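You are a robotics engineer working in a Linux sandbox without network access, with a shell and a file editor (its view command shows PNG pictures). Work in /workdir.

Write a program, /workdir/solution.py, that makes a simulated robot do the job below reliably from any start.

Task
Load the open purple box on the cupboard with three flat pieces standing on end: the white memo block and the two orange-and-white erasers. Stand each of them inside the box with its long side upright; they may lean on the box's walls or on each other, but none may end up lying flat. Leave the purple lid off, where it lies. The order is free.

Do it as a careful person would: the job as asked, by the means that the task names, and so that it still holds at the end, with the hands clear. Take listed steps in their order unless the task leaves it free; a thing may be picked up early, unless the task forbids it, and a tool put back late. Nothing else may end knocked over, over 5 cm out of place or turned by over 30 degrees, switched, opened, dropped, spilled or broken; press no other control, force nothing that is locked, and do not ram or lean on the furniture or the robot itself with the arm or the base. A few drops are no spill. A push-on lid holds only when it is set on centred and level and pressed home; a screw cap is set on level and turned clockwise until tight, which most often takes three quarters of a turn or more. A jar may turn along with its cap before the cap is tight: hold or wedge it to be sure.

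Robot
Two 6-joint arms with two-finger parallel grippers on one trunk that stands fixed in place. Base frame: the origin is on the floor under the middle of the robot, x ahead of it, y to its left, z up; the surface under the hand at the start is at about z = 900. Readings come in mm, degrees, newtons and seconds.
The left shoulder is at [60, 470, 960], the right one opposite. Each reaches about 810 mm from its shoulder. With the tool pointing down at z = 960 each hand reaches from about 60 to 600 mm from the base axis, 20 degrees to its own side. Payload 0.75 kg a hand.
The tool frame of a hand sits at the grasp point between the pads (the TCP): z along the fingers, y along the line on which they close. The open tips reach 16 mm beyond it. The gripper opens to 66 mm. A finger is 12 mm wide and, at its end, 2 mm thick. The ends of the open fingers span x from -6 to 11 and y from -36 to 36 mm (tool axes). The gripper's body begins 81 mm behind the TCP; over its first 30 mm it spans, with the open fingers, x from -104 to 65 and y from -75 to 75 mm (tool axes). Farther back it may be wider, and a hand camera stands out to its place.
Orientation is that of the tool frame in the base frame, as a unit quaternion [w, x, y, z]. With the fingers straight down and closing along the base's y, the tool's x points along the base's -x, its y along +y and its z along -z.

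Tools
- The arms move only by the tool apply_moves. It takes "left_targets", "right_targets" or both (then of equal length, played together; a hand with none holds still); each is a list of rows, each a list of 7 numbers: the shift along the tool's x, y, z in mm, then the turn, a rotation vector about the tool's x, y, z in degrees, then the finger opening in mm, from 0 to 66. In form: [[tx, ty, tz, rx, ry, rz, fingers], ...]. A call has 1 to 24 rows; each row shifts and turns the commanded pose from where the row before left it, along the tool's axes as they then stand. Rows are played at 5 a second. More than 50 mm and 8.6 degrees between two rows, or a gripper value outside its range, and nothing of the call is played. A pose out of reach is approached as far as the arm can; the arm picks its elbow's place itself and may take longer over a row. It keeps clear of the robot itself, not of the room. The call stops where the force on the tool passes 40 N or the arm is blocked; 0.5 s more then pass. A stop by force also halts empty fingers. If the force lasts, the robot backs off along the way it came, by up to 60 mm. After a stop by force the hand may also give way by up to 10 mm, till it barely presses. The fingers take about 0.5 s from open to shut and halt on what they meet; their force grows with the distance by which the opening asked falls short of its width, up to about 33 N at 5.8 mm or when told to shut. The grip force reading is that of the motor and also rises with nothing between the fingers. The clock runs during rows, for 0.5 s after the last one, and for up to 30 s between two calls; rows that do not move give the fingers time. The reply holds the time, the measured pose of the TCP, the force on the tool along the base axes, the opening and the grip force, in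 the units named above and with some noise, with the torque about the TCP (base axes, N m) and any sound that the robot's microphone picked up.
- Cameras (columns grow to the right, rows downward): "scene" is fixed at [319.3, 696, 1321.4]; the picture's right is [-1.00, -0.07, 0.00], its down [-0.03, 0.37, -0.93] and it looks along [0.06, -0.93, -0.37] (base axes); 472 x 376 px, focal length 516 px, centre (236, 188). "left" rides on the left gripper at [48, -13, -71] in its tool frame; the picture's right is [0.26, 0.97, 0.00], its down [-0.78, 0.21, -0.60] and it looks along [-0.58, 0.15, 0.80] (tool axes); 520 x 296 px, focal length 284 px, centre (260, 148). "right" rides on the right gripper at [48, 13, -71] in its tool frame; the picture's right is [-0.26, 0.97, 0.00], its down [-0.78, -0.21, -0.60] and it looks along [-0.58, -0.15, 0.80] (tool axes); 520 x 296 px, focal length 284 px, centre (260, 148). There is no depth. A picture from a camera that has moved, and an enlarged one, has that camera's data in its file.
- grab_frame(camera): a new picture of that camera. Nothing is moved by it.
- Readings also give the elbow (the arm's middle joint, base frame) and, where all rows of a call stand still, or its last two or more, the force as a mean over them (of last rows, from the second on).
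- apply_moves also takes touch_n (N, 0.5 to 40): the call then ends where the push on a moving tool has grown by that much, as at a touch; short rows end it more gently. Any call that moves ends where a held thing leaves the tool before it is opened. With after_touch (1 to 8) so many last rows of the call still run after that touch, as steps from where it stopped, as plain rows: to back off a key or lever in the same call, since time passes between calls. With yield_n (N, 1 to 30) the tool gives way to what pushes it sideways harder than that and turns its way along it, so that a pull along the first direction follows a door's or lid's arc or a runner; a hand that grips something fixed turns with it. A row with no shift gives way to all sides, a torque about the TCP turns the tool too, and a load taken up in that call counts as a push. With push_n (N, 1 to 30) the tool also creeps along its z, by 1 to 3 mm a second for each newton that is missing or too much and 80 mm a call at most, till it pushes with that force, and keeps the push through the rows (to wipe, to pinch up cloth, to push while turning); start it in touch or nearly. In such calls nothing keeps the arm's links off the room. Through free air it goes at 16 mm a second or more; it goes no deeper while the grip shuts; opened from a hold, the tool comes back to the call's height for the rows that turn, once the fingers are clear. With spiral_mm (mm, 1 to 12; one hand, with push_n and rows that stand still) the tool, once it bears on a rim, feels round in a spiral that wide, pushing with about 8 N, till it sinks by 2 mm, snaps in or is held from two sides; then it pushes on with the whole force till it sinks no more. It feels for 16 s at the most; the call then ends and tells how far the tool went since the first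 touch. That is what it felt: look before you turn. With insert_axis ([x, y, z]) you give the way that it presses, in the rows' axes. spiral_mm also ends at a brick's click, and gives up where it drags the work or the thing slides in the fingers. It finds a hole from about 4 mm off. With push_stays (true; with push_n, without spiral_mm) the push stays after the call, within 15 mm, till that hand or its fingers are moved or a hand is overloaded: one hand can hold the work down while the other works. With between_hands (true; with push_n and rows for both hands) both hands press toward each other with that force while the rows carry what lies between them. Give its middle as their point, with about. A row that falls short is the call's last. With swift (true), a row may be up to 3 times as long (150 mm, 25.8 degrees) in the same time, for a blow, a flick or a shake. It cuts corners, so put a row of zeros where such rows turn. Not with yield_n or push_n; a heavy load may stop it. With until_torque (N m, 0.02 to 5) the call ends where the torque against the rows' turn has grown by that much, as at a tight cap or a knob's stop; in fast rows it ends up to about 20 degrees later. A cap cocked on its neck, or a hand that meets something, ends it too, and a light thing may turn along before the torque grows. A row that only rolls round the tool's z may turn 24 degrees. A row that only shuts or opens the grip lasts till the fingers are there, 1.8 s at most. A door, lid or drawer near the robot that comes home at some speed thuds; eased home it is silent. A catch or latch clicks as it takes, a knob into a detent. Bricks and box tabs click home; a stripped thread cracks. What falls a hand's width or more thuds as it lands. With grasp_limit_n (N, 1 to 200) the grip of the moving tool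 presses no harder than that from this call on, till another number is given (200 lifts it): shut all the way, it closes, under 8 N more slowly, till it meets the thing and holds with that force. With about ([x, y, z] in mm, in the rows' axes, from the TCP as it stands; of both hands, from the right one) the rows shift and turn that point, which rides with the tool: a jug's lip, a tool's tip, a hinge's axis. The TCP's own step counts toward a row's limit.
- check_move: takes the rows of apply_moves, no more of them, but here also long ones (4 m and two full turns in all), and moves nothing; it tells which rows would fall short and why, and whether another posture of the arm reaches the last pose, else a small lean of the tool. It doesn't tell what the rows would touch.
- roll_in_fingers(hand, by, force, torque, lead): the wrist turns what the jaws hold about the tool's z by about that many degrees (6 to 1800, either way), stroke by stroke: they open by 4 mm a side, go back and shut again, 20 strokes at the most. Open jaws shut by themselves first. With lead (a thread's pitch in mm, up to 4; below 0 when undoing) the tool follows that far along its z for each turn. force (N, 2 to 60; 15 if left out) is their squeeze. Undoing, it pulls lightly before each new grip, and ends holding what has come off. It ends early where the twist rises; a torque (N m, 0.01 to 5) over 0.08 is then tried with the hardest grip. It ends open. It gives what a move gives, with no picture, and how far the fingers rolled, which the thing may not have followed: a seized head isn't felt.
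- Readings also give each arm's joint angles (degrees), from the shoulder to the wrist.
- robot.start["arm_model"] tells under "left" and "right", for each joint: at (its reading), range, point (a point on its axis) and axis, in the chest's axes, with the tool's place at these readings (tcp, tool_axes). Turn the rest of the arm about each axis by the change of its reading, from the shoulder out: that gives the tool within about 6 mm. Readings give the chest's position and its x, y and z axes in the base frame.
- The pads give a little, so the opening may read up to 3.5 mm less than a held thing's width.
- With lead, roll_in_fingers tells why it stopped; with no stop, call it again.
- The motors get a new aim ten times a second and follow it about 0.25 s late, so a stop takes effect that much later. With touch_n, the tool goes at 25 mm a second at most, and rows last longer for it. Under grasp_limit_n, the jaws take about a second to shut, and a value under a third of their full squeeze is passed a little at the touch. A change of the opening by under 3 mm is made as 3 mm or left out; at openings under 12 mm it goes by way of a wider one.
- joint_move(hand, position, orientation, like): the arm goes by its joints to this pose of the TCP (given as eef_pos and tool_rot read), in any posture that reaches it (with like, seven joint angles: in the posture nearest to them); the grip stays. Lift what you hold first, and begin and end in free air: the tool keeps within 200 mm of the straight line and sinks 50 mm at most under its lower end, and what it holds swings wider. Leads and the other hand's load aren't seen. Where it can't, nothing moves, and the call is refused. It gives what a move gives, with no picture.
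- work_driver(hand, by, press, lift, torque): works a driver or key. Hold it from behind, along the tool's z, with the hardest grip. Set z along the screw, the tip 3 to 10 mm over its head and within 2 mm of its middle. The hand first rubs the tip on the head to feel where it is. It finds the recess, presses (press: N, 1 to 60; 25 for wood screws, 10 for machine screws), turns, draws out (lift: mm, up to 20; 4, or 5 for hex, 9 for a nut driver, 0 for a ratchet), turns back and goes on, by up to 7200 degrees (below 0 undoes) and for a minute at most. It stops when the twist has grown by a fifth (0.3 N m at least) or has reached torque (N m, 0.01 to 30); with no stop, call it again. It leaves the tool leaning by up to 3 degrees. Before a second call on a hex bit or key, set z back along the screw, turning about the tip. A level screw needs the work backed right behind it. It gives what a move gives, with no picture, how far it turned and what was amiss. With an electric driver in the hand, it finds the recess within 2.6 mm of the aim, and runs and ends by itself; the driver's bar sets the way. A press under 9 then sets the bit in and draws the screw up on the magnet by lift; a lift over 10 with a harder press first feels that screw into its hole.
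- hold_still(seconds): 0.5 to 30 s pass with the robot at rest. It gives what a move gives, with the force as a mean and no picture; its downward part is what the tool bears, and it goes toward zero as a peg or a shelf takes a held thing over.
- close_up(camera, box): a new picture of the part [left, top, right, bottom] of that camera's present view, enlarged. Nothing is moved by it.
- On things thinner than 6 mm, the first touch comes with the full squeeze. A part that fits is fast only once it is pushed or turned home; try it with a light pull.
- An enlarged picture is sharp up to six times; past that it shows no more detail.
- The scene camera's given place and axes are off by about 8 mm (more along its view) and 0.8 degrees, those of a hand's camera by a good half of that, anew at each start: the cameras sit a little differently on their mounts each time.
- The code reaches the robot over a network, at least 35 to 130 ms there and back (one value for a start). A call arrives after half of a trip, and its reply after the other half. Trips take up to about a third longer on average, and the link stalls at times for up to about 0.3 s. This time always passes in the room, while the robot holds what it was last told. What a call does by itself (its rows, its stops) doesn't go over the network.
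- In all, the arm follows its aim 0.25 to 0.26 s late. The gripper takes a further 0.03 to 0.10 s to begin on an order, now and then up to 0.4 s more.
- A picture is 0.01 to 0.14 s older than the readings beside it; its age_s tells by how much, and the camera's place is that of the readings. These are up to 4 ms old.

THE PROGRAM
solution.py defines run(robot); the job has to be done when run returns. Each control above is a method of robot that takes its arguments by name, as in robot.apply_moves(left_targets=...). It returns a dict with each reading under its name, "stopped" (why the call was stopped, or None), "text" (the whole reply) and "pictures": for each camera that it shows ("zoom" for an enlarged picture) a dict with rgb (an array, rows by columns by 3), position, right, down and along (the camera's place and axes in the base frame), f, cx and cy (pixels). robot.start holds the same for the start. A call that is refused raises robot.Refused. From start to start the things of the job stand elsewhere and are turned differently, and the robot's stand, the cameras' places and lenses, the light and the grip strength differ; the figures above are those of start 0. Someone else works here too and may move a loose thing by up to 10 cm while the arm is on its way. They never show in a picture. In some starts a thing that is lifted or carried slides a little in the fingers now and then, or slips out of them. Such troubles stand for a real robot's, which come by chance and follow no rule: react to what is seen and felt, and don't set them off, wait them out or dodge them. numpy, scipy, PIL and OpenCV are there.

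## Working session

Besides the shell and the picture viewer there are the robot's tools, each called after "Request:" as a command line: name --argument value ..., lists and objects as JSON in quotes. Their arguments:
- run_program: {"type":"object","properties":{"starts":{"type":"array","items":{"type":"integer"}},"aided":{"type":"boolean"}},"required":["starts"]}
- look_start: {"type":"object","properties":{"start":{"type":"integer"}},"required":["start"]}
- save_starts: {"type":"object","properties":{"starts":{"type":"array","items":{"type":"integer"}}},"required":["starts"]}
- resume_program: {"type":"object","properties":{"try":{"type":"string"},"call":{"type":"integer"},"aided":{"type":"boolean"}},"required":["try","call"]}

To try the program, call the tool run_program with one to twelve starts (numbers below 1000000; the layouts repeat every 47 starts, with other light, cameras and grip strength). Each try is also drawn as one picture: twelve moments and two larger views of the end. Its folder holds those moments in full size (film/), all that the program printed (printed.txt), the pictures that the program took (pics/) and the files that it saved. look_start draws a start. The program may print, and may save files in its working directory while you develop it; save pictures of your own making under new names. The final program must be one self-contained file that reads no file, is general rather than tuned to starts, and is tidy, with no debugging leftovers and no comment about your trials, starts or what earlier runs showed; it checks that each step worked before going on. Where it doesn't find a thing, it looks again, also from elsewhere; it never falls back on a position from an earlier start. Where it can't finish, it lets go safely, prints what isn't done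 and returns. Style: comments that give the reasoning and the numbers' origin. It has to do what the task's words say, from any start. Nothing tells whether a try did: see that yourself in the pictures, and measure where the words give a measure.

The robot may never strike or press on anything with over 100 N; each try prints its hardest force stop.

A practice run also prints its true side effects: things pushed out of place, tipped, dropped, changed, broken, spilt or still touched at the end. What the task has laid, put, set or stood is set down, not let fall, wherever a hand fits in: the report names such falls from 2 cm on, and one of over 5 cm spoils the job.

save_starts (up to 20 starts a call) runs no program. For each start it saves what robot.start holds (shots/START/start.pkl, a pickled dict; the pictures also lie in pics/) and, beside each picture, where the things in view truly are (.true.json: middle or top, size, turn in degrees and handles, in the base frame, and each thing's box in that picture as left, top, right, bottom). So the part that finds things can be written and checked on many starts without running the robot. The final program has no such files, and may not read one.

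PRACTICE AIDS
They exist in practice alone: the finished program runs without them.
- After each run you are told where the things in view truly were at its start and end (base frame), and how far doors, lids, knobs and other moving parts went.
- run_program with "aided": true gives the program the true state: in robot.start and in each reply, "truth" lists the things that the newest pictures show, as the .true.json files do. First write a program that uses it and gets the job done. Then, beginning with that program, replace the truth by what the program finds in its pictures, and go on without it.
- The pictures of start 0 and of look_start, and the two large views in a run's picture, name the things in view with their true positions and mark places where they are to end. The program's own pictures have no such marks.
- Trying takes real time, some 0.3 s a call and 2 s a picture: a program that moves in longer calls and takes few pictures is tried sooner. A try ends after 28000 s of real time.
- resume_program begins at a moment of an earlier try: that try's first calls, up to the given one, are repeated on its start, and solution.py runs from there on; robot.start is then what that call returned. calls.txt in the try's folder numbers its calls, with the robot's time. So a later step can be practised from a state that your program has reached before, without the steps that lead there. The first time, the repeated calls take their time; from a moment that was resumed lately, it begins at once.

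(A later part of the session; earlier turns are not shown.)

Request:
run_program --starts '[1222,1233]' --aided true

```text
start 1222: the program ran to its end; ended at 651 s after 552 calls; force stops 0; side effects: none; picture: runs/072_start1222/film.png
truly, at the start (base frame, mm): memo block middle [479.0, 24.0, 907.0], turned 42.0 degrees; eraser middle [353.0, 144.0, 906.0], turned 24.0 degrees; eraser middle [429.0, -72.0, 906.0], turned 106.0 degrees; slot box middle [540.0, -116.0, 929.0], turned 82.0 degrees; slotted lid middle [580.0, -240.0, 904.0], turned 0.0 degrees; notebook middle [580.0, 330.0, 906.0], turned 90.0 degrees; book middle [543.0, 476.0, 1017.0], turned -90.0 degrees
truly, at the end (base frame, mm): memo block middle [548.0, -129.0, 945.0], turned -148.0 degrees; slot box top [542.0, -117.0, 904.0], turned 82.0 degrees; eraser middle [563.0, -83.0, 935.0], turned 170.0 degrees; eraser middle [576.0, -140.0, 935.0], turned -10.0 degrees; notebook middle [580.0, 330.0, 906.0], turned 90.0 degrees; slotted lid middle [580.0, -240.0, 904.0], turned 0.0 degrees
truly, parts that move: right cupboard door slides from 0 (shut) to 335 (open) mm: 0 at the start, 0 to 0 on the way, 0 at the end
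Trouble: fake hang.
Trouble: the left arm stopped in row 6 (left hand): the held thing left the tool; the commanded pose is now the measured one.
Trouble: the left arm stopped in row 8 (left hand): the held thing left the tool; the commanded pose is now the measured one.
Trouble: fake hang.
All three pieces were stood in the box.
done t 651.4 calls 552

start 1233: the program ran to its end; ended at 485 s after 417 calls; force stops 3, the hardest at 40 N; side effects: none; picture: runs/072_start1233/film.png
truly, at the start (base frame, mm): memo block middle [543.0, 164.0, 907.0], turned -100.0 degrees; eraser middle [411.0, 102.0, 906.0], turned 141.0 degrees; eraser middle [373.0, 9.0, 906.0], turned -117.0 degrees; slot box middle [561.0, -46.0, 929.0], turned 73.0 degrees; slotted lid middle [580.0, -190.0, 904.0], turned 0.0 degrees; notebook middle [580.0, 380.0, 906.0], turned 90.0 degrees; book middle [543.0, 526.0, 1017.0], turned -90.0 degrees
truly, at the end (base frame, mm): memo block middle [579.0, -51.0, 945.0], turned 69.0 degrees; slot box top [563.0, -47.0, 904.0], turned 73.0 degrees; eraser middle [599.0, -47.0, 935.0], turned 28.0 degrees; eraser middle [556.0, -8.0, 935.0], turned 28.0 degrees; glue stick middle [380.0, 600.0, 948.0], turned 0.0 degrees; book middle [543.0, 526.0, 1017.0], turned -90.0 degrees; book middle [543.0, 563.0, 1017.0], turned -90.0 degrees; book middle [543.0, 600.0, 1017.0], turned -90.0 degrees; notebook middle [580.0, 380.0, 906.0], turned 90.0 degrees; slotted lid middle [580.0, -190.0, 904.0], turned 0.0 degrees
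Trouble: fake hang.
Trouble: fake hang.
All three pieces were stood in the box.
done t 485.4 calls 417
```

```bash
cd /workdir && echo > dev/mode.txt && cat build.sh && ./build.sh && wc -l dev/main.py && awk 'length>120' dev/main.py | wc -l && ls && ls runs | tail -15
```

```text
#!/bin/sh
cd /workdir && cat src/[a-z]_*.py > dev/main.py
2174 dev/main.py
0
build.sh
chk.py
dev
fallback_024.py
final_045.py
final_060.py
final_069.py
lg.sh
mont.py
pics
runs
shots
solution.py
src
src_tow
src_v1
src_v10
src_v11
src_v12
src_v13
src_v2
src_v3
src_v4
src_v5
src_v6
src_v7
src_v8
src_v9
start0
summ.py
tile.py
070_start1226
070_start1240
071_start1222
071_start1223
071_start1224
071_start1225
071_start1227
071_start1228
071_start1229
071_start1230
071_start1231
071_start1233
071_start1240
072_start1222
072_start1233
```

```bash
cd /workdir && sed -n 1,420p dev/main.py
```

```text
"""Stand the memo block and the two erasers on end in the open purple box.

A piece that lies flat is pinched across its width near one end, with the hand leaning towards
the other end.  Rolled over by half a turn and leant a little further, the same grasp holds the
piece upright, and the fingers stay above the box's rim while it is set down.  Where no arm can
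do that in one go, the piece is first laid elsewhere or drawn nearer with the fingertips; where
the box itself bars the way to it, the box is slid aside and back.

The joint readings are off by some degrees, so each arm is first calibrated by looking at the box
from several postures, and every grasp and placing is aimed from a fresh, close picture.

Lengths are in mm and angles in degrees.  A pose is a 4 x 4 matrix, in the base frame unless its
name or description says otherwise.
"""
import copy
import functools
import itertools
from collections import namedtuple

import cv2
import numpy as np
from scipy.spatial.transform import Rotation

TABLE = 900.0           # height of the cupboard's top, from the robot's description
AREA = np.array([(250, -400), (800, 450)])      # corners of what the arms can reach at that height
DEG = np.pi / 180


class Trouble(Exception):
    """A step did not work; the message says what was seen or felt."""


class Overload(Trouble):
    """A move was stopped by the force reading."""


# ----------------------------------------------------------------------------------- geometry

def rot_y(angle):
    c, s = np.cos(angle * DEG), np.sin(angle * DEG)
    return np.array([[c, 0, s], [0, 1, 0], [-s, 0, c]])


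def rot_z(angle):
    c, s = np.cos(angle * DEG), np.sin(angle * DEG)
    return np.array([[c, -s, 0], [s, c, 0], [0, 0, 1]])


def turn(vector):
    return Rotation.from_rotvec(vector, degrees=True).as_matrix()


def turn_vector(rotation):
    return Rotation.from_matrix(rotation).as_rotvec(degrees=True)


def pose(rotation=np.eye(3), place=(0, 0, 0)):
    matrix = np.eye(4)
    matrix[:3, :3], matrix[:3, 3] = rotation, place
    return matrix


def inverse(frame):
    return pose(frame[:3, :3].T, -frame[:3, :3].T @ frame[:3, 3])


def carry(frame, points):
    """Points given in the frame, in the axes that the frame itself is given in."""
    return points @ frame[:3, :3].T + frame[:3, 3]


def shifted(frame, shift):
    return pose(frame[:3, :3], frame[:3, 3] + shift)


def nudged(frame, change):
    """The frame shifted by change[:3] and turned about its own origin by change[3:]."""
    return pose(turn(change[3:]) @ frame[:3, :3], frame[:3, 3] + change[:3])


def difference(frame, start):
    """The change that nudges start onto frame."""
    return np.r_[frame[:3, 3] - start[:3, 3], turn_vector(frame[:3, :3] @ start[:3, :3].T)]


def both_blocks(rotation):
    """Turns a change (shift and turn) into other axes."""
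    return np.kron(np.eye(2), rotation)


def bearing(vector):
    return np.arctan2(vector[1], vector[0]) / DEG


def wrapped(angle, period=360):
    return (angle + period / 2) % period - period / 2


def ramp(value, zero, one):
    return np.clip((value - zero) / (one - zero), 0, 1)


def tool_pose(place, heading, tilt, roll=0):
    """Fingers down, then leant by tilt to point along heading; the camera is underneath at
    roll 0 and on top at roll 180."""
    return pose(rot_z(heading) @ rot_y(180 - tilt) @ rot_z(roll), place)


# ------------------------------------------------------------------------------------- shapes
# Sizes were measured by fitting these models to enlarged pictures.  The frame of a thing sits in
# its middle, with x along its length and z across its thickness (the box's: upwards).

def rounded_rectangle(width, depth, radius, steps=4):
    arc = np.linspace(0, np.pi / 2, steps)
    corners = [(1, 1), (-1, 1), (-1, -1), (1, -1)]
    return np.vstack([np.c_[x * (width / 2 - radius) + radius * np.cos(arc + i * np.pi / 2),
                            y * (depth / 2 - radius) + radius * np.sin(arc + i * np.pi / 2)]
                      for i, (x, y) in enumerate(corners)])


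def layers(*rings):
    """Corner points of a solid from (outline, height) pairs."""
    return np.vstack([np.c_[ring, np.full(len(ring), height)] for ring, height in rings])


def cuboid(size):
    return np.array(list(itertools.product((-.5, .5), repeat=3))) * size


def rounded_cuboid(size, radius):
    length, width, thickness = size
    rings = []
    for end, angle in itertools.product((-1, 1), (0, 45 * DEG, 90 * DEG)):
        inset = radius * (1 - np.cos(angle))
        rings.append((rounded_rectangle(length - 2 * inset, width - 2 * inset, radius - inset + .01, 3),
                      end * (thickness / 2 - radius + radius * np.sin(angle))))
    return layers(*rings)


# size: the bounding box; hull: corner points; colour: of the hull's outline;
# symmetry: the turn about z after which it looks the same; sleeve: a band round it, or None.
Kind = namedtuple("Kind", "name size hull colour symmetry sleeve")
Sleeve = namedtuple("Sleeve", "section start end")

BOX_WALL, BOX_FLOOR, BOX_CORNER = 3.0, 4.0, 7.7
BOX = Kind("box", np.array([100, 102, 58.5]),
           layers((rounded_rectangle(100, 102, BOX_CORNER), 29.25), (rounded_rectangle(100, 102, BOX_CORNER), -24.35),
                  (rounded_rectangle(97.1, 99.1, 6.2), -27.8), (rounded_rectangle(90.2, 92.2, 2.8), -29.25)),
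           "purple", 180, None)
MEMO = Kind("memo block", np.array([82, 58, 14.2]), cuboid([82, 58, 14.2]), "white", 180, None)
ERASER = Kind("eraser", np.array([61.6, 22, 11.6]), rounded_cuboid([61.6, 21.6, 11.2], 1.5), "white", 360,
              Sleeve(np.array([(11, 5.8), (-11, 5.8), (-11, -5.8), (11, -5.8)]), -29.3, 8.3))
# A dropped piece may come to rest on its narrow side.
MEMO_ON_EDGE = MEMO._replace(size=MEMO.size[[0, 2, 1]], hull=MEMO.hull[:, [0, 2, 1]])
ERASER_ON_EDGE = ERASER._replace(size=ERASER.size[[0, 2, 1]], hull=ERASER.hull[:, [0, 2, 1]],
                                 sleeve=ERASER.sleeve._replace(section=ERASER.sleeve.section[::-1, ::-1]))


def lying(kind, x, y, yaw):
    return pose(rot_z(yaw), (x, y, TABLE + kind.size[2] / 2))


def upright(kind, end, heading, lean):
    """A piece on its foot at the origin, the face it lay on towards heading and leaning that way."""
    rotation = rot_z(heading) @ rot_y(lean) @ rot_y(90) @ np.diag([1, -1, -1]) @ rot_z(0 if end > 0 else 180)
    return pose(rotation, (0, 0, -(kind.hull @ rotation[2]).min()))


def is_upright(place):
    return abs(place[2, 0]) > np.cos(25 * DEG)


def resting(kind, end, x, y, yaw):
    """On the cupboard: flat if end is 0, or else on that end, its upper face turned to the robot."""
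    return shifted(upright(kind, end, wrapped(yaw, 180), 0), (x, y, TABLE)) if end else lying(kind, x, y, yaw)


def finger(side, opening):
    """Corner points of a finger in the tool frame, as the hand camera shows it: a wedge."""
    sections = [(16, (-1.05, 8.9), (0, 1.8)), (-30, (-17.2, 18.1), (4.3, 21.9)),
                (-50, (-24.2, 22.1), (6.2, 30.6))]
    return np.array([(x, side * (opening / 2 + y), z) for z, xs, ys in sections for x in xs for y in ys])


# ------------------------------------------------------------------------------------- vision

def camera_frame(shot):
    """The camera's pose as the robot reports it (x right, y down, z along the view)."""
    left, _, right = np.linalg.svd(np.array([shot["right"], shot["down"], shot["along"]]).T)
    return pose(left @ right, shot["position"])


def sample(image, pixels):
    return cv2.remap(image, pixels[..., 0].astype(np.float32), pixels[..., 1].astype(np.float32),
                     cv2.INTER_LINEAR, borderMode=cv2.BORDER_REPLICATE)


def fill_hull(mask, pixels, value=1):
    hull = cv2.convexHull(np.clip(pixels, -9000, 9000).astype(np.float32))
    cv2.fillConvexPoly(mask, np.round(hull * 8).astype(np.int32), value, shift=3)


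def chroma(rgb):
    """Red and blue against green, as logarithms, which shadows hardly change; and brightness."""
    smooth = cv2.GaussianBlur(rgb, (0, 0), .8)
    logs = np.log(smooth + 4)
    return logs[..., 0] - logs[..., 1], logs[..., 2] - logs[..., 1], smooth.max(2)


class Picture:
    """A picture with a map (0 to 1) for each colour of the job, and of what is hidden."""

    WOOD = np.array([.16, -.33])    # chroma of the cupboard under neutral light

    def __init__(self, shot, cast=None):
        self.rgb = shot["rgb"].astype(np.float32)
        self.focal = shot["f"]
        self.centre = np.array([shot["cx"], shot["cy"]]) - .5
        self.hidden = np.zeros(self.rgb.shape[:2], np.float32)
        self.joints = self.camera = None      # the arm's joints and the camera's pose, set by the arm
        red, blue, value = chroma(self.rgb)
        # The wood tells the camera's colour cast and exposure.
        wood = (red > .04) & (red < .33) & (blue < -.18) & (blue > -.55) & (value > 50)
        enough = wood.sum() > 2000
        if cast is None:
            cast = np.array([np.median(red[wood]), np.median(blue[wood])]) - self.WOOD if enough else np.zeros(2)
        self.cast = cast
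        red, blue = red - cast[0], blue - cast[1]
        value = value / (np.median(value[wood]) if enough else 100)
        # White reads (-.06, -.02), orange (.65, -1.3), purple (.25, .38); shadowed white leans
        # halfway to the wood.  The fingers are under .4 of the wood's brightness.
        maps = dict(white=ramp(blue - red, -.5, -.2) * ramp(red + blue, .45, .2) * ramp(value, .15, .28),
                    orange=ramp(red - blue, .75, 1.3) * ramp(red, .25, .45),
                    purple=ramp(red + blue, 0, .4) * ramp(blue, -.15, .1),
                    wood=ramp(red - blue, .2, .35) * ramp(red - blue, 1.1, .9) * ramp(red, .02, .08),
                    dark=ramp(value, .62, .38))
        maps["bright"] = maps["white"] * ramp(value, .55, .8)    # the memo's top, unlike grey things
        self.colour = {name: image.astype(np.float32) for name, image in maps.items()}

    def project(self, points):
        """Pixels of points given in the camera's frame."""
        return points[..., :2] / np.maximum(points[..., 2:], 1) * self.focal + self.centre

    def inside(self, pixels, margin=0):
        return ((pixels >= margin) & (pixels <= np.array(self.hidden.shape[::-1]) - 1 - margin)).all(-1)

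    def shows(self, points):
        """The share of a convex solid's outline (camera's frame) that is in view and not hidden."""
        pixels = self.project(silhouette(self, points)[0])
        return (self.inside(pixels, 4) & (sample(self.hidden, pixels[None])[0] < .5)).mean()

    def lacks(self, colour, points):
        """Whether much of what is in view of a convex solid (camera's frame) is not of its colour."""
        mask = np.zeros(self.hidden.shape, np.uint8)
        fill_hull(mask, self.project(points))
        shown = self.colour[colour][mask > self.hidden]
        return len(shown) > 1000 and shown.mean() < .7

    def hide(self, points, margin=2, window=None):
        """Marks what a convex solid (camera's frame) covers, but for a window in it."""
        mask = np.zeros(self.hidden.shape, np.uint8)
        fill_hull(mask, self.project(points))
        if window is not None:
            fill_hull(mask, self.project(window), 0)
        self.hidden = np.maximum(self.hidden, cv2.dilate(mask, np.ones((2 * margin + 1,) * 2, np.uint8)))


def along_edges(picture, starts, ends, inner):
    """Points every few pixels along edges (camera's frame), with the picture's normals that point
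    away from the pixel inner."""
    first, last = picture.project(starts), picture.project(ends)
    lengths = np.linalg.norm(last - first, axis=1) + 1e-9
    normals = (last - first)[:, ::-1] * [1, -1] / lengths[:, None]
    normals *= np.sign(((first - inner) * normals).sum(1))[:, None]
    total = np.r_[0, np.cumsum(lengths)]
    marks = np.arange(1, total[-1], max(4, total[-1] / 600))
    edge = np.searchsorted(total, marks, "right") - 1
    share = ((marks - total[edge]) / lengths[edge])[:, None]
    near, far = starts[edge], ends[edge]
    share = share / far[:, 2:] / ((1 - share) / near[:, 2:] + share / far[:, 2:])   # perspective
    return near + share * (far - near), normals[edge]


def silhouette(picture, points):
    pixels = picture.project(points)
    ring = points[cv2.convexHull(pixels.astype(np.float32), returnPoints=False).ravel()]
    return along_edges(picture, ring, np.roll(ring, -1, 0), pixels.mean(0))


def outlines(picture, kind, seen):
    """(colour, points, normals) of each outline that the thing shows at the pose seen."""
    points, normals = silhouette(picture, carry(seen, kind.hull))
    if kind.sleeve is None:
        return [(kind.colour, points, normals)]
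    section, start, end = kind.sleeve
    along = carry(inverse(seen), points)[:, 0]
    bare = (along < start - .5) | (along > end + 1)
    found = [(kind.colour, points[bare], normals[bare])]
    # The sleeve's outline is the border of those of its faces that look towards the camera.
    count = len(section)
    rings = [carry(seen, np.c_[np.full(count, x), section]) for x in (start, end)]
    step = np.roll(section, -1, 0) - section
    facing = ((inverse(seen)[1:3, 3] - section) * step[:, ::-1] * [1, -1]).sum(1) > 0
    faces, rims = np.flatnonzero(facing), np.flatnonzero(facing != np.roll(facing, 1))
    if len(faces):
        starts = np.vstack([rings[0][faces], rings[1][faces], rings[0][rims]])
        ends = np.vstack([rings[0][(faces + 1) % count], rings[1][(faces + 1) % count], rings[1][rims]])
        found.append(("orange", *along_edges(picture, starts, ends, picture.project(starts).mean(0))))
    return found


def find_edges(picture, colour, points, normals, reach):
    """Where the colour ends, within reach pixels along each normal.  Returns the places, which of
    them were found, and which could have been (in view and not hidden)."""
    pixels = picture.project(points)
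    steps = np.arange(-reach - 3, reach + 4.)
    lines = pixels[:, None] + normals[:, None] * steps[:, None]
    at = np.arange(3, len(steps) - 3)

    def fall(profile):
        sums = np.cumsum(np.concatenate([0 * profile[:, :1], profile], 1), 1)
        return (sums[:, at] - sums[:, at - 3] - sums[:, at + 4] + sums[:, at + 1]) / 3

    # Plain contrast counts too where the colour goes on, as before the grey wall; and anywhere near
    # the outline, since a shadowed face takes on the wood's hue.
    shade = sample(picture.colour[colour], lines)
    tangents = normals[:, None, ::-1] * [1, -1]
    logs = np.log(sum(sample(picture.rgb, lines + aside * tangents) for aside in (-2, 0, 2)) + 24)
    change = np.linalg.norm(fall(logs), axis=2)
    drop = fall(shade) + .45 * np.maximum(ramp(change, .03, .16) * shade[:, -3:].mean(1, keepdims=True),
                                          ramp(change, .05, .25) * (reach <= 4))
    best = np.argmax(drop * (1 - .3 * (steps[at] / (reach + .1)) ** 2), 1)
    edges = pixels + normals * steps[at][best][:, None]
    # To a fraction of a pixel: how much of a short line across the edge has the inner colour.
    across = np.arange(-3.5, 3.6, .5)[:, None]
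    for _ in range(2):
        line = sample(picture.rgb, edges[:, None] + normals[:, None] * across)
        outer = line[:, -3:].mean(1)
        contrast = line[:, :3].mean(1) - outer
        strength = (contrast ** 2).sum(1) + 1e-6
        share = np.clip(((line[:, 2:-2] - outer[:, None]) * contrast[:, None]).sum(2) / strength[:, None], -.2, 1.2)
        edges = edges + normals * np.clip((share.mean(1) - .5) * 5.5, -1.5, 1.5)[:, None]

    def in_view(places):
        covered = sample(picture.hidden, places[:, None] + normals[:, None] * across[::7]).max(1)
        return picture.inside(places, 4) & (covered < .5)

    visible = in_view(pixels)
    return edges, visible & in_view(edges) & (drop[np.arange(len(best)), best] > .35) & (strength > 80), visible


# seen: the thing's pose in the camera's frame; weight: the inverse covariance of a change of it;
# match: the share of its visible outline that lies on an edge; shown: the share that is visible.
Fit = namedtuple("Fit", "seen weight match shown")


def convincing(fit, match, shown):
    return fit is not None and fit.match > match and fit.shown > shown


def best_fit(fits):
    return max(fits, key=lambda fit: fit.match if fit else 0)


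def fit_outline(picture, trace, guess, spread, reaches):
    """Moves the outlines trace(pose) onto the picture's edges, narrowing the search pass by pass.
    spread is the covariance of the guess.  Returns None if hardly any edge is found."""
    seen, prior = guess, np.linalg.inv(spread)
    for reach in reaches:
        parts = [(points, normals, *find_edges(picture, colour, points, normals, reach))
                 for colour, points, normals in trace(seen) if len(points)]
        if not parts:
            return None
        points, normals, edges, found, visible = (np.concatenate(column) for column in zip(*parts))
        if found.sum() < 8:
            return None
        own, normals, edges = carry(inverse(seen), points[found]), normals[found], edges[found]
        for _ in range(3):
            points = carry(seen, own)
            miss = ((edges - picture.project(points)) * normals).sum(1)
            depth = points[:, 2:]
            slope = np.c_[normals, -(normals * points[:, :2]).sum(1) / depth[:, 0]] * picture.focal / depth
            slope = np.c_[slope, np.cross(points - seen[:3, 3], slope) * DEG]
            # An edge point is good to .3 px, but neighbours err alike: count twenty at the most.
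            trust = min(1, 20 / len(miss)) / .3 ** 2 / (1 + (miss / max(.5, reach / 4)) ** 2)
            weight = slope.T @ (slope * trust[:, None])
            pull = slope.T @ (trust * miss) - prior @ difference(seen, guess)
            seen = nudged(seen, np.linalg.solve(weight + prior, pull))
    # On an edge means within a pixel, or within the .3 mm to which the models are true.
    on_edge = np.abs(miss) < max(1, .3 * picture.focal / np.median(depth))
    return Fit(seen, weight, on_edge.sum() / visible.sum(), visible.mean())


def fit_thing(picture, kind, guess, spread, slack):
    """Fits a thing whose guessed outline may be up to slack mm off."""
    first = np.clip(slack * picture.focal / guess[2, 3], 3, 40)
    reaches = np.round(np.geomspace(first, 2, 7)).astype(int)
    return fit_outline(picture, lambda seen: outlines(picture, kind, seen), guess, spread, [reaches[0], *reaches])


def fit_mount(picture, mount, opening):
    """The camera's pose in the tool frame, from where the fingertips are in its picture."""
    def trace(tool):
        for side in (-1, 1):
            points, normals = silhouette(picture, carry(tool, finger(side, opening)))
            tip = carry(inverse(tool), points)[:, 2] > -18      # farther back the wedge is not true
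            yield "dark", points[tip], normals[tip]

    # The description gives about 4 mm and half a degree for the mount's error.  So near the lens that
    # is many pixels, and the fingers' own shading can catch a fit, so it is begun from all round.
    spread, reaches = np.diag([4, 4, 4, .5, .5, .5]) ** 2, (25, 20, 12, 8, 5, 3, 3, 2)
    fit = best_fit(fit_outline(picture, trace, shifted(inverse(mount), shift), spread, reaches)
                   for shift in itertools.product((0, -8, 8), repeat=3))
    return inverse(fit.seen) if convincing(fit, .9, .7) else None


class Overhead:
    """A picture redrawn on a level plane as seen from above, where a thing has one size everywhere."""

    def __init__(self, picture, height, low, high, cell):
```

```bash
cd /workdir && sed -n 420,860p dev/main.py
```

```text
    def __init__(self, picture, height, low, high, cell):
        self.picture, self.height, self.low, self.cell = picture, height, np.array(low, float), cell
        xs, ys = np.meshgrid(*(np.arange(a, b, cell) for a, b in zip(low, high)))
        points = carry(inverse(picture.camera), np.dstack([xs, ys, np.full(xs.shape, height)]))
        self.pixels = picture.project(points)
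        self.known = (picture.inside(self.pixels) & (points[..., 2] > 20)
                      & (sample(picture.hidden, self.pixels) < .5))

    def colour(self, name, unknown):
        return np.where(self.known, sample(self.picture.colour[name], self.pixels), unknown).astype(np.float32)

    def cells(self, points):
        """Where points appear on the plane, looking from the camera."""
        eye = self.picture.camera[:3, 3]
        rays = points - eye
        return (eye[:2] + rays[:, :2] * (self.height - eye[2]) / np.minimum(rays[:, 2:], -1) - self.low) / self.cell

    def scores(self, kind, end, place):
        """How well the thing, looking as it would at place, fits each cell: (score, yaw) maps.
        The score is the share of its colours inside its outline less that just outside."""
        middle = self.cells(resting(kind, end, *place, 0)[None, :3, 3])[0]
        solids = [(self.colour("bright" if kind is MEMO and not end else kind.colour, .4), kind.hull)]
        if kind.sleeve:
            section, first, last = kind.sleeve
            solids.append((self.colour("orange", .4), layers((section, first), (section, last))[:, [2, 0, 1]]))
        yaws, maps = np.arange(0, 90 if kind is BOX else kind.symmetry, 10), []
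        for yaw in yaws:
            drawn = [self.cells(carry(resting(kind, end, *place, yaw), points)) - middle for _, points in solids]
            half = min(int(np.abs(drawn[0]).max()) + 4, 60)
            stencil = np.zeros((2 * half + 1,) * 2, np.uint8)
            for label, cells in enumerate(drawn, 1):
                fill_hull(stencil, cells + half, label)
            border = (cv2.dilate(stencil, np.ones((5, 5), np.uint8)) > 0) & (stencil == 0)
            border = border / max(border.sum(), 1)
            maps.append(sum(cv2.filter2D(colour, -1, (stencil == label) / np.count_nonzero(stencil) - border,
                                         borderType=cv2.BORDER_REPLICATE)
                            for label, (colour, _) in enumerate(solids, 1)))
        return np.max(maps, 0), yaws[np.argmax(maps, 0)]


def search(picture, kind, low, high, end=0):
    """Poses between the corners low and high where the thing may rest on the cupboard, best first."""
    height, length = resting(kind, end, 0, 0, 0)[2, 3], kind.size[0]
    cell = length / 25
    plan = Overhead(picture, height, np.subtract(low, length), np.add(high, length), cell)
    if not plan.known.any():
        return []
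    score, _ = plan.scores(kind, end, plan.low + np.argwhere(plan.known).mean(0)[::-1] * cell)
    found = []
    for _ in range(4):
        _, best, _, spot = cv2.minMaxLoc(score)
        if best < .25:
            break
        cv2.circle(score, spot, 12, -1, -1)
        # How much of its sides a thing shows depends on where it is, so score it again there.
        place = plan.low + np.array(spot) * cell
        near = Overhead(picture, height, place - 1.8 * length, place + 1.8 * length, cell)
        local, yaws = near.scores(kind, end, place)
        around = np.zeros(local.shape, np.uint8)
        cv2.circle(around, (len(local) // 2,) * 2, 10, 1, -1)
        _, best, _, spot = cv2.minMaxLoc(local, around)
        place = near.low + np.array(spot) * cell
        if best > .35 and all(np.linalg.norm(place - other[:2, 3]) > kind.size[1] for _, other in found):
            found.append((best, resting(kind, end, *place, yaws[spot[::-1]])))
    return [place for _, place in sorted(found, key=lambda entry: -entry[0])]


# An upright plane, by the level direction in which it lies from the origin, and its distance.
Wall = namedtuple("Wall", "direction distance")
NO_WALL = Wall(np.array([1, 0, 0]), np.inf)


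class Chart:
    """Where the cupboard's top is bare wood, by the vote of several pictures."""

    CELL = 3

    def __init__(self, pictures):
        plans = [Overhead(picture, TABLE, AREA[0], AREA[1] + (100, 0), self.CELL) for picture in pictures]
        wood, views = sum(plan.colour("wood", 0) for plan in plans), sum(plan.known for plan in plans)
        self.bare = cv2.medianBlur((wood > .6 * np.maximum(views, 1)).astype(np.uint8), 5)
        # The whole top is the hull of the largest bare patch.
        _, labels = cv2.connectedComponents(self.bare)
        self.top = np.zeros_like(self.bare)
        if labels.any():
            fill_hull(self.top, np.argwhere(labels == np.bincount(labels[labels > 0]).argmax())[:, ::-1])
        self.wall = self.far_edge(views > 0)

    def far_edge(self, seen):
        """The cupboard stands against a wall, with the longest edge of its top that faces away from
        the robot.  At least 25 cells of it must be in view."""
        rim = cv2.dilate(self.top, np.ones((3, 3), np.uint8)) > self.top
        cells = np.argwhere(rim & (cv2.erode(seen.astype(np.uint8), np.ones((7, 7), np.uint8)) > 0))
        points, longest, wall = cells[:, ::-1] * self.CELL + AREA[0], 25, NO_WALL
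        for angle in np.arange(-60, 60.1, .5) if len(points) else []:
            depths = points @ rot_z(angle)[:2, 0]
            edge = depths[depths > depths.max() - 2 * self.CELL]
            if len(edge) > longest:
                longest, wall = len(edge), Wall(rot_z(angle)[:, 0], edge.mean())
        return wall

    def depth_in(self, mask, points):
        """How far points lie inside one of the two maps."""
        cells = (points[None, :, :2] - AREA[0]) / self.CELL
        return sample(cv2.distanceTransform(mask, cv2.DIST_L2, 3), cells)[0] * self.CELL

    def is_on_top(self, place):
        return self.depth_in(self.top, place[None, :3, 3])[0] > 10

    def brink(self, points):
        """A cost for having a piece high over these points, from where a slip could send it over an edge."""
        return np.maximum(0, 110 - self.depth_in(self.top, points)) / 8

    def clear_under(self, piece):
        """The wood that a piece and its shadow hide is bare once it is gone."""
        corners = carry(piece.pose, cuboid(piece.kind.size + 24))
        fill_hull(self.bare, (corners[:, :2] - AREA[0]) / self.CELL)

    def refuges(self, place):
        """Shifts from place, the best first, to where a piece could fall without harm: it may
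        tumble a hand's width, and should neither go over an edge nor land on anything."""
        shifts = np.array(list(itertools.product(range(-160, 161, 20), range(-160, 161, 20), [0])))
        inside, room = self.depth_in(self.top, place + shifts), self.depth_in(self.bare, place + shifts)
        worth = np.minimum(inside, 150) + np.minimum(room, 70) / 2 - np.linalg.norm(shifts, axis=1) / 4
        order = np.argsort(-worth)
        return shifts[order[:np.flatnonzero(~shifts[order].any(1))[0]]]      # those better than staying

    def is_bare(self, points):
        """Whether all under the hull of these points is."""
        cells = (points[:, :2] - AREA[0]) / self.CELL
        mask = np.zeros_like(self.bare)
        fill_hull(mask, cells)
        return (cells > 0).all() and (cells < self.bare.shape[::-1]).all() and self.bare[mask > 0].all()

    def has_room(self, kind, place):
        """Whether a piece can be laid there, with 18 mm all round for the fingers."""
        return self.is_bare(carry(place, cuboid(kind.size + 36)))


# ---------------------------------------------------------------------------------------- arm

# Links and joint ranges from robot.start["arm_model"].  The joints are waist, shoulder, elbow,
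# forearm roll, wrist pitch and wrist roll, with the signs made alike for both arms.
UPPER_ARM, FOREARM, HAND = np.array([59.55, 0, 300]), 300.0, 200.0
LOWEST = np.array([-175, -104, 2, -175, 5, -175])      # the wrist is kept bent one way, so it never flips
HIGHEST = np.array([175, 70, 178, 175, 126, 175])
STRAIGHT = np.arctan2(UPPER_ARM[0], UPPER_ARM[2]) / DEG       # the elbow's angle at full stretch
STRETCHED = 55                                                # under this, friction can read as over 30 N
WIDE = 66.0                                                   # the fingers' full opening


def friction_lag(reach):
    """Measured less commanded angle of each joint after it has risen, and after it has fallen, as
    measured on these arms; the shoulder's grows with the wrist's level distance from it."""
    return (np.array([-.16, .002 * reach - .7, -.05, -.25, -.2, -.4]),
            np.array([.16, .0045 * reach + .25, .85, .25, .4, .15]))


def between(start, end, step, angle):
    """Poses along the straight way from start (left out) to end."""
    change = difference(end, start)
    count = int(max(np.linalg.norm(change[:3]) / step, np.linalg.norm(change[3:]) / angle)) + 1
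    return [nudged(start, change * (i + 1) / count) for i in range(count)]


class Arm:
    """One arm with its camera.  Poses going in and out are true ones, as far as calibrated."""

    def __init__(self, robot, name):
        self.robot, self.name = robot, name
        self.side = 1 if name == "left" else -1
        self.signs = np.array([-self.side, 1, 1, -self.side, 1, -self.side])
        self.shoulder = np.add(robot.start["chest position"], robot.start["arm_model"][name]["point"][1])
        # What calibration finds: joint offsets, the shoulder's shift, the tool's shift and turn.
        self.errors = np.zeros(15)
        self.lag_errors = np.zeros((2, 6))
        self.read(robot.start)
        self.assume(self.joints)
        self.opening = WIDE
        self.reported_mount = inverse(self.chain(self.joints)[0]) @ camera_frame(robot.start["pictures"][name])
        self.mount = self.reported_mount
        self.calibrated, self.wall = False, NO_WALL
        self.failed = []          # poses at which the handling went wrong

    # kinematics

    def chain(self, joints):
        """The tool's pose, and how it changes with each joint (6 x 6), for an ideal arm."""
        waist = rot_z(joints[0])
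        upper = waist @ rot_y(joints[1])
        fore = upper @ rot_y(joints[2])
        rolled = fore @ rot_z(joints[3])
        hand = rolled @ rot_y(joints[4]) @ rot_z(joints[5])
        elbow = self.shoulder + upper @ UPPER_ARM
        wrist = elbow + fore[:, 2] * FOREARM
        tip = wrist + hand[:, 2] * HAND
        axes = np.array([waist[:, 2], waist[:, 1], waist[:, 1], fore[:, 2], rolled[:, 1], hand[:, 2]])
        pivots = np.array([self.shoulder, self.shoulder, elbow, wrist, wrist, wrist])
        return pose(hand, tip), np.c_[np.cross(axes, tip - pivots) * DEG, axes].T

    def tool(self, joints=None):
        """The true pose of the tool at these readings, or now."""
        ideal = self.chain((self.joints if joints is None else joints) + self.errors[:6])[0]
        return shifted(ideal, self.errors[6:9]) @ nudged(np.eye(4), self.errors[9:])

    def off_wall(self, tool):
        """How far hand and wrist are short of the wall; the wrist's housing is some 40 mm in radius."""
        towards = self.wall.direction @ tool[:3]
        return self.wall.distance - towards[3] - max((BODY @ towards[:3]).max(), 40 - HAND * towards[2])

    def solve(self, target, bend=8):
        """The readings at which the tool is at target, with the elbow bent by at least so many degrees,
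        half as many mm left to the wall and the other joints off their stops; None if there are none."""
        ideal = shifted(target @ inverse(nudged(np.eye(4), self.errors[9:])), -self.errors[6:9])
        wrist = ideal[:3, 3] - HAND * ideal[:3, 2] - self.shoulder
        upper = np.linalg.norm(UPPER_ARM)
        cosine = (wrist @ wrist - upper ** 2 - FOREARM ** 2) / (2 * upper * FOREARM)
        if not -1 < cosine < np.cos(bend * DEG) or self.off_wall(target) < bend / 2:
            return None
        elbow = np.arccos(cosine)
        shoulder = (np.arctan2(np.hypot(*wrist[:2]), wrist[2])
                    - np.arctan2(FOREARM * np.sin(elbow), upper + FOREARM * cosine))
        hand = (rot_z(bearing(wrist)) @ rot_y((shoulder + elbow) / DEG)).T @ ideal[:3, :3]
        joints = np.array([bearing(wrist), shoulder / DEG - STRAIGHT, elbow / DEG + STRAIGHT, bearing(hand[:, 2]),
                           np.arccos(np.clip(hand[2, 2], -1, 1)) / DEG, bearing(hand[2] * [-1, 1, 1])])
        joints = wrapped(joints - self.errors[:6])
        return joints if (joints > LOWEST + 2).all() and (joints < HIGHEST - 2).all() else None

    def inward(self, tool):
        """The level direction from the wrist to the shoulder."""
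        return -rot_z(bearing(tool[:3, 3] - HAND * tool[:3, 2] - self.shoulder))[:, 0]

    def within_reach(self, target, bend=20):
        """Target, drawn towards the shoulder as far as it takes to reach it; or None."""
        poses = (shifted(target, self.inward(target) * distance) for distance in range(0, 200, 3))
        return next((near for near in poses if self.solve(near, bend) is not None), None)

    def doubt(self, tool):
        """A cost for going where something has gone wrong before."""
        return 3 * sum(np.linalg.norm(difference(tool, other)) < 20 for other in self.failed)

    def refined(self, joints, reported):
        """Joint readings come to .1 degree, a millimetre at the tool; its pose tells more."""
        ideal, slope = self.chain(joints)
        weights = np.array([10, 10, 10, 8, 8, 8])
        slope, miss = slope * weights[:, None], difference(reported, ideal) * weights
        return joints + np.linalg.solve(slope.T @ slope + 100 * np.eye(6), slope.T @ miss)

    # moving

    def read(self, reply):
        w, x, y, z = reply[self.name + "_tool_rot"]
        reported = pose(Rotation.from_quat([x, y, z, w]).as_matrix(), reply[self.name + "_eef_pos"])
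        self.joints = self.refined(np.delete(reply[self.name + "_joint angles"], 2) * self.signs, reported)
        self.width = reply[self.name + "_opening"]

    def assume(self, command):
        """Notes the joint angles that the robot is taken to be commanding; rows count from there."""
        self.command, self.aim = command, self.chain(command)[0]

    def take(self, reply):
        """Reads the reply to a move.  After a stop the robot commands a pose that it has measured."""
        self.read(reply)
        if reply["stopped"]:
            self.assume(self.joints)
            raise (Overload if "force" in reply["stopped"] else Trouble)(f"the {self.name} arm {reply['stopped']}")

    def expected_lag(self, joints):
        reach = (rot_y(joints[1]) @ (UPPER_ARM + rot_y(joints[2])[:, 2] * FOREARM))[0]
        return np.array(friction_lag(reach)) + self.lag_errors

    def send(self, commands, **options):
        """Plays commanded joint angles as rows, split to stay under the limits of a row."""
        poses, rows = [self.chain(self.command)[0]], []
        for command in commands:
            poses += between(poses[-1], self.chain(command)[0], 45, 8)
        for target in poses[1:]:
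            # Rows count to a tenth only, so what is rounded off is carried over to the next.
            step = inverse(self.aim) @ target
            row = np.r_[step[:3, 3], turn_vector(step[:3, :3])].round(1)
            self.aim = self.aim @ pose(turn(row[3:]), row[:3])
            rows.append([*row.tolist(), self.opening])
        self.command = commands[-1]
        for first in range(0, len(rows), 24):
            self.take(self.robot.apply_moves(**{self.name + "_targets": rows[first:first + 24]}, **options))

    def lead(self, path, free=False):
        """Takes the joints through path, each command leading by the joint's friction lag, and returns
        the last of these.  If the hand ends free of any touch, what it is left short of improves them."""
        lag, last, commands = self.joints - self.command, self.joints, []
        runs = np.zeros(6)        # how far each joint has gone since it last turned back
        for joints in path:
            change = np.where(np.abs(joints - last) > .02, joints - last, 0)
            ahead = np.select([change > 0, change < 0], self.expected_lag(joints), lag)
            if not commands:
                commands.append(last - lag - .8 * (ahead - lag))     # take up the slack first
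            commands.append(joints - ahead)
            runs = np.where(change * runs < 0, change, runs + change)
            lag, last = ahead, joints
        self.send(commands)
        if free:
            # A Kalman step.  The robot's own aim scatters from move to move by .35 mm and .12
            # degrees, which is a degree at a stretched elbow; a lag is known to .35 degrees.
            driven = np.flatnonzero(np.abs(runs) > .25)
            scatter = (np.linalg.inv(self.chain(self.joints)[1]) * np.repeat([.35, .12], 3))[driven]
            gain = np.linalg.inv(np.eye(len(driven)) + scatter @ scatter.T / .35 ** 2)
            self.lag_errors[(runs[driven] < 0).astype(int), driven] += gain @ (self.joints - last)[driven]
            self.lag_errors = np.clip(self.lag_errors, -1, 1)
        return lag

    def lift(self, joints):
        """To a degree above both these joints and the present ones, at shoulder and elbow."""
        change = np.minimum(self.joints - joints, 0)[1:3] - 1
        return self.lead([joints + np.r_[0, change, 0, -change.sum(), 0]])

    def regain(self):
        """After a stop the arm sags from the robot's new command; a lift shows where that lies."""
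        lag = self.lift(self.joints)
        self.assume(self.joints - lag)

    def inch(self, path):
        """Goes on along path after a stop.  While the arm is stretched, shoulder and elbow first
        both rise and then both sink at each step, so that their friction reads as some 10 N only."""
        path = path[np.argmin(np.abs(path - self.joints).sum(1)):]
        self.regain()
        for joints in path:
            if min(joints[2], self.joints[2]) < STRETCHED:
                self.lift(joints)
            self.lead([joints])
            if np.linalg.norm((self.tool() - self.tool(joints))[:3, 3]) > 25:
                raise Trouble(f"the {self.name} hand has met something")

    def follow(self, path, free=True):
        """Like lead.  But when a stretched elbow turns against the shoulder, their friction alone
        can read as the 40 N that stop a move, so such a stop is not taken for a collision at once."""
        for stops in itertools.count():
            try:
                return self.inch(path) if stops else self.lead(path, free)
            except Overload:
                if self.joints[2] > STRETCHED or stops == 3:
                    raise

    def move(self, target, step=15, free=True):
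        """In a straight line, by step mm a row."""
        if target is None or self.solve(target, 3) is None:
            raise Trouble(f"a pose is out of the {self.name} arm's reach")
        path = [self.solve(way, 3) for way in between(self.tool(), target, step, step / 3)]
        path = [joints for joints in path if joints is not None]
        if np.abs(np.diff([self.joints] + path, axis=0)).max() > 45:
            raise Trouble(f"the {self.name} arm would have to flip a joint on a straight way")
        self.follow(path, free)

    def settle(self, target, level, height):
        """Corrects until the readings put the tool within so many mm of target, level and in
        height; returns whether that came to less than three times as much."""
        for tries in itertools.count():
            left = np.linalg.norm((self.tool() - target)[:3, 3] / (level, level, height))
            if left < 1 + tries / 4 or tries == 5:
                return left < 3
            # The joints slide true only when all of them move, so each try takes a short run-up.
            self.move(shifted(target, 3 * self.inward(target) + (0, 0, 5)), 4)
            self.move(target, 4)

    def swing(self, joints):
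        """By the joints, for long ways in free air."""
        count = int(np.abs(joints - self.joints).max() / 5) + 2
        self.follow(np.linspace(self.joints, joints, count)[1:])

    def jump(self, joints):
        """The robot's own joint move, which also brings its command and ours back into step."""
        rising, falling = self.expected_lag(joints)
        command = joints - np.where(joints > self.joints, rising, falling)
        target = self.chain(command)[0]
        try:
            reply = self.robot.joint_move(
                hand=self.name, position=target[:3, 3].tolist(),
                orientation=np.roll(Rotation.from_matrix(target[:3, :3]).as_quat(), 1).tolist(),
                like=np.insert(command * self.signs, 2, 0).tolist())
            self.assume(command)
            self.take(reply)
            self.send([command])       # a still row lets the arm come to rest
        except (self.robot.Refused, Overload) as refusal:
            if isinstance(refusal, Overload) and self.joints[2] > STRETCHED:
                raise
            self.swing(joints)

    def rest(self):
        """Reads the arm afresh, once all has come to rest."""
        self.read(self.robot.hold_still(seconds=1))

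    def grip(self, opening, **options):
        self.opening = float(opening)
        try:
            self.send([self.command] * 3, **options)
        except Overload:
            if self.joints[2] > STRETCHED:
                raise
            self.send([self.command] * 3, **options)      # a stop by friction has halted the fingers too
            self.regain()

    # seeing

    def picture(self, whole=None, around=None):
        """A new picture; given the whole view and pixels in it, an enlarged one of these."""
        if whole is None:
            shot = self.robot.grab_frame(camera=self.name)["pictures"][self.name]
        else:
            size = np.array(whole.hidden.shape[::-1])
            low, high = np.clip(around.min(0) - 6, 0, size), np.clip(around.max(0) + 6, 0, size)
            half = size / 2 * np.clip(((high - low) / size).max(), 1 / 6, 1)     # sharp up to six times
            middle = np.clip((low + high) / 2, half, size - half)
            box = np.r_[middle - half, middle + half].round(1).tolist()
            shot = self.robot.close_up(camera=self.name, box=box)["pictures"]["zoom"]
        picture = Picture(shot, None if whole is None else whole.cast)
        picture.joints = self.refined(self.joints, camera_frame(shot) @ inverse(self.reported_mount))
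        picture.camera = self.tool(picture.joints) @ self.mount
        return picture

    def hide_fingers(self, picture):
        for side in (-1, 1):
            picture.hide(carry(inverse(self.mount), finger(side, self.width)))


# -------------------------------------------------------------------------------- calibration

class Thing:
    """The box or a piece, with its pose as last seen."""

    def __init__(self, kind, place):
        self.kind, self.pose = kind, place
        self.spot = None          # its entry in the Survey, while it has not been moved
        self.standing = False     # stands in the box

    def moved(self, shift):
        """The thing as it would be after this shift."""
        other = copy.copy(self)
        other.pose = shifted(self.pose, shift)
        return other


# whiten: turns a miss of seen into standard deviations; spot: index of the (x, y, yaw) seen.
```

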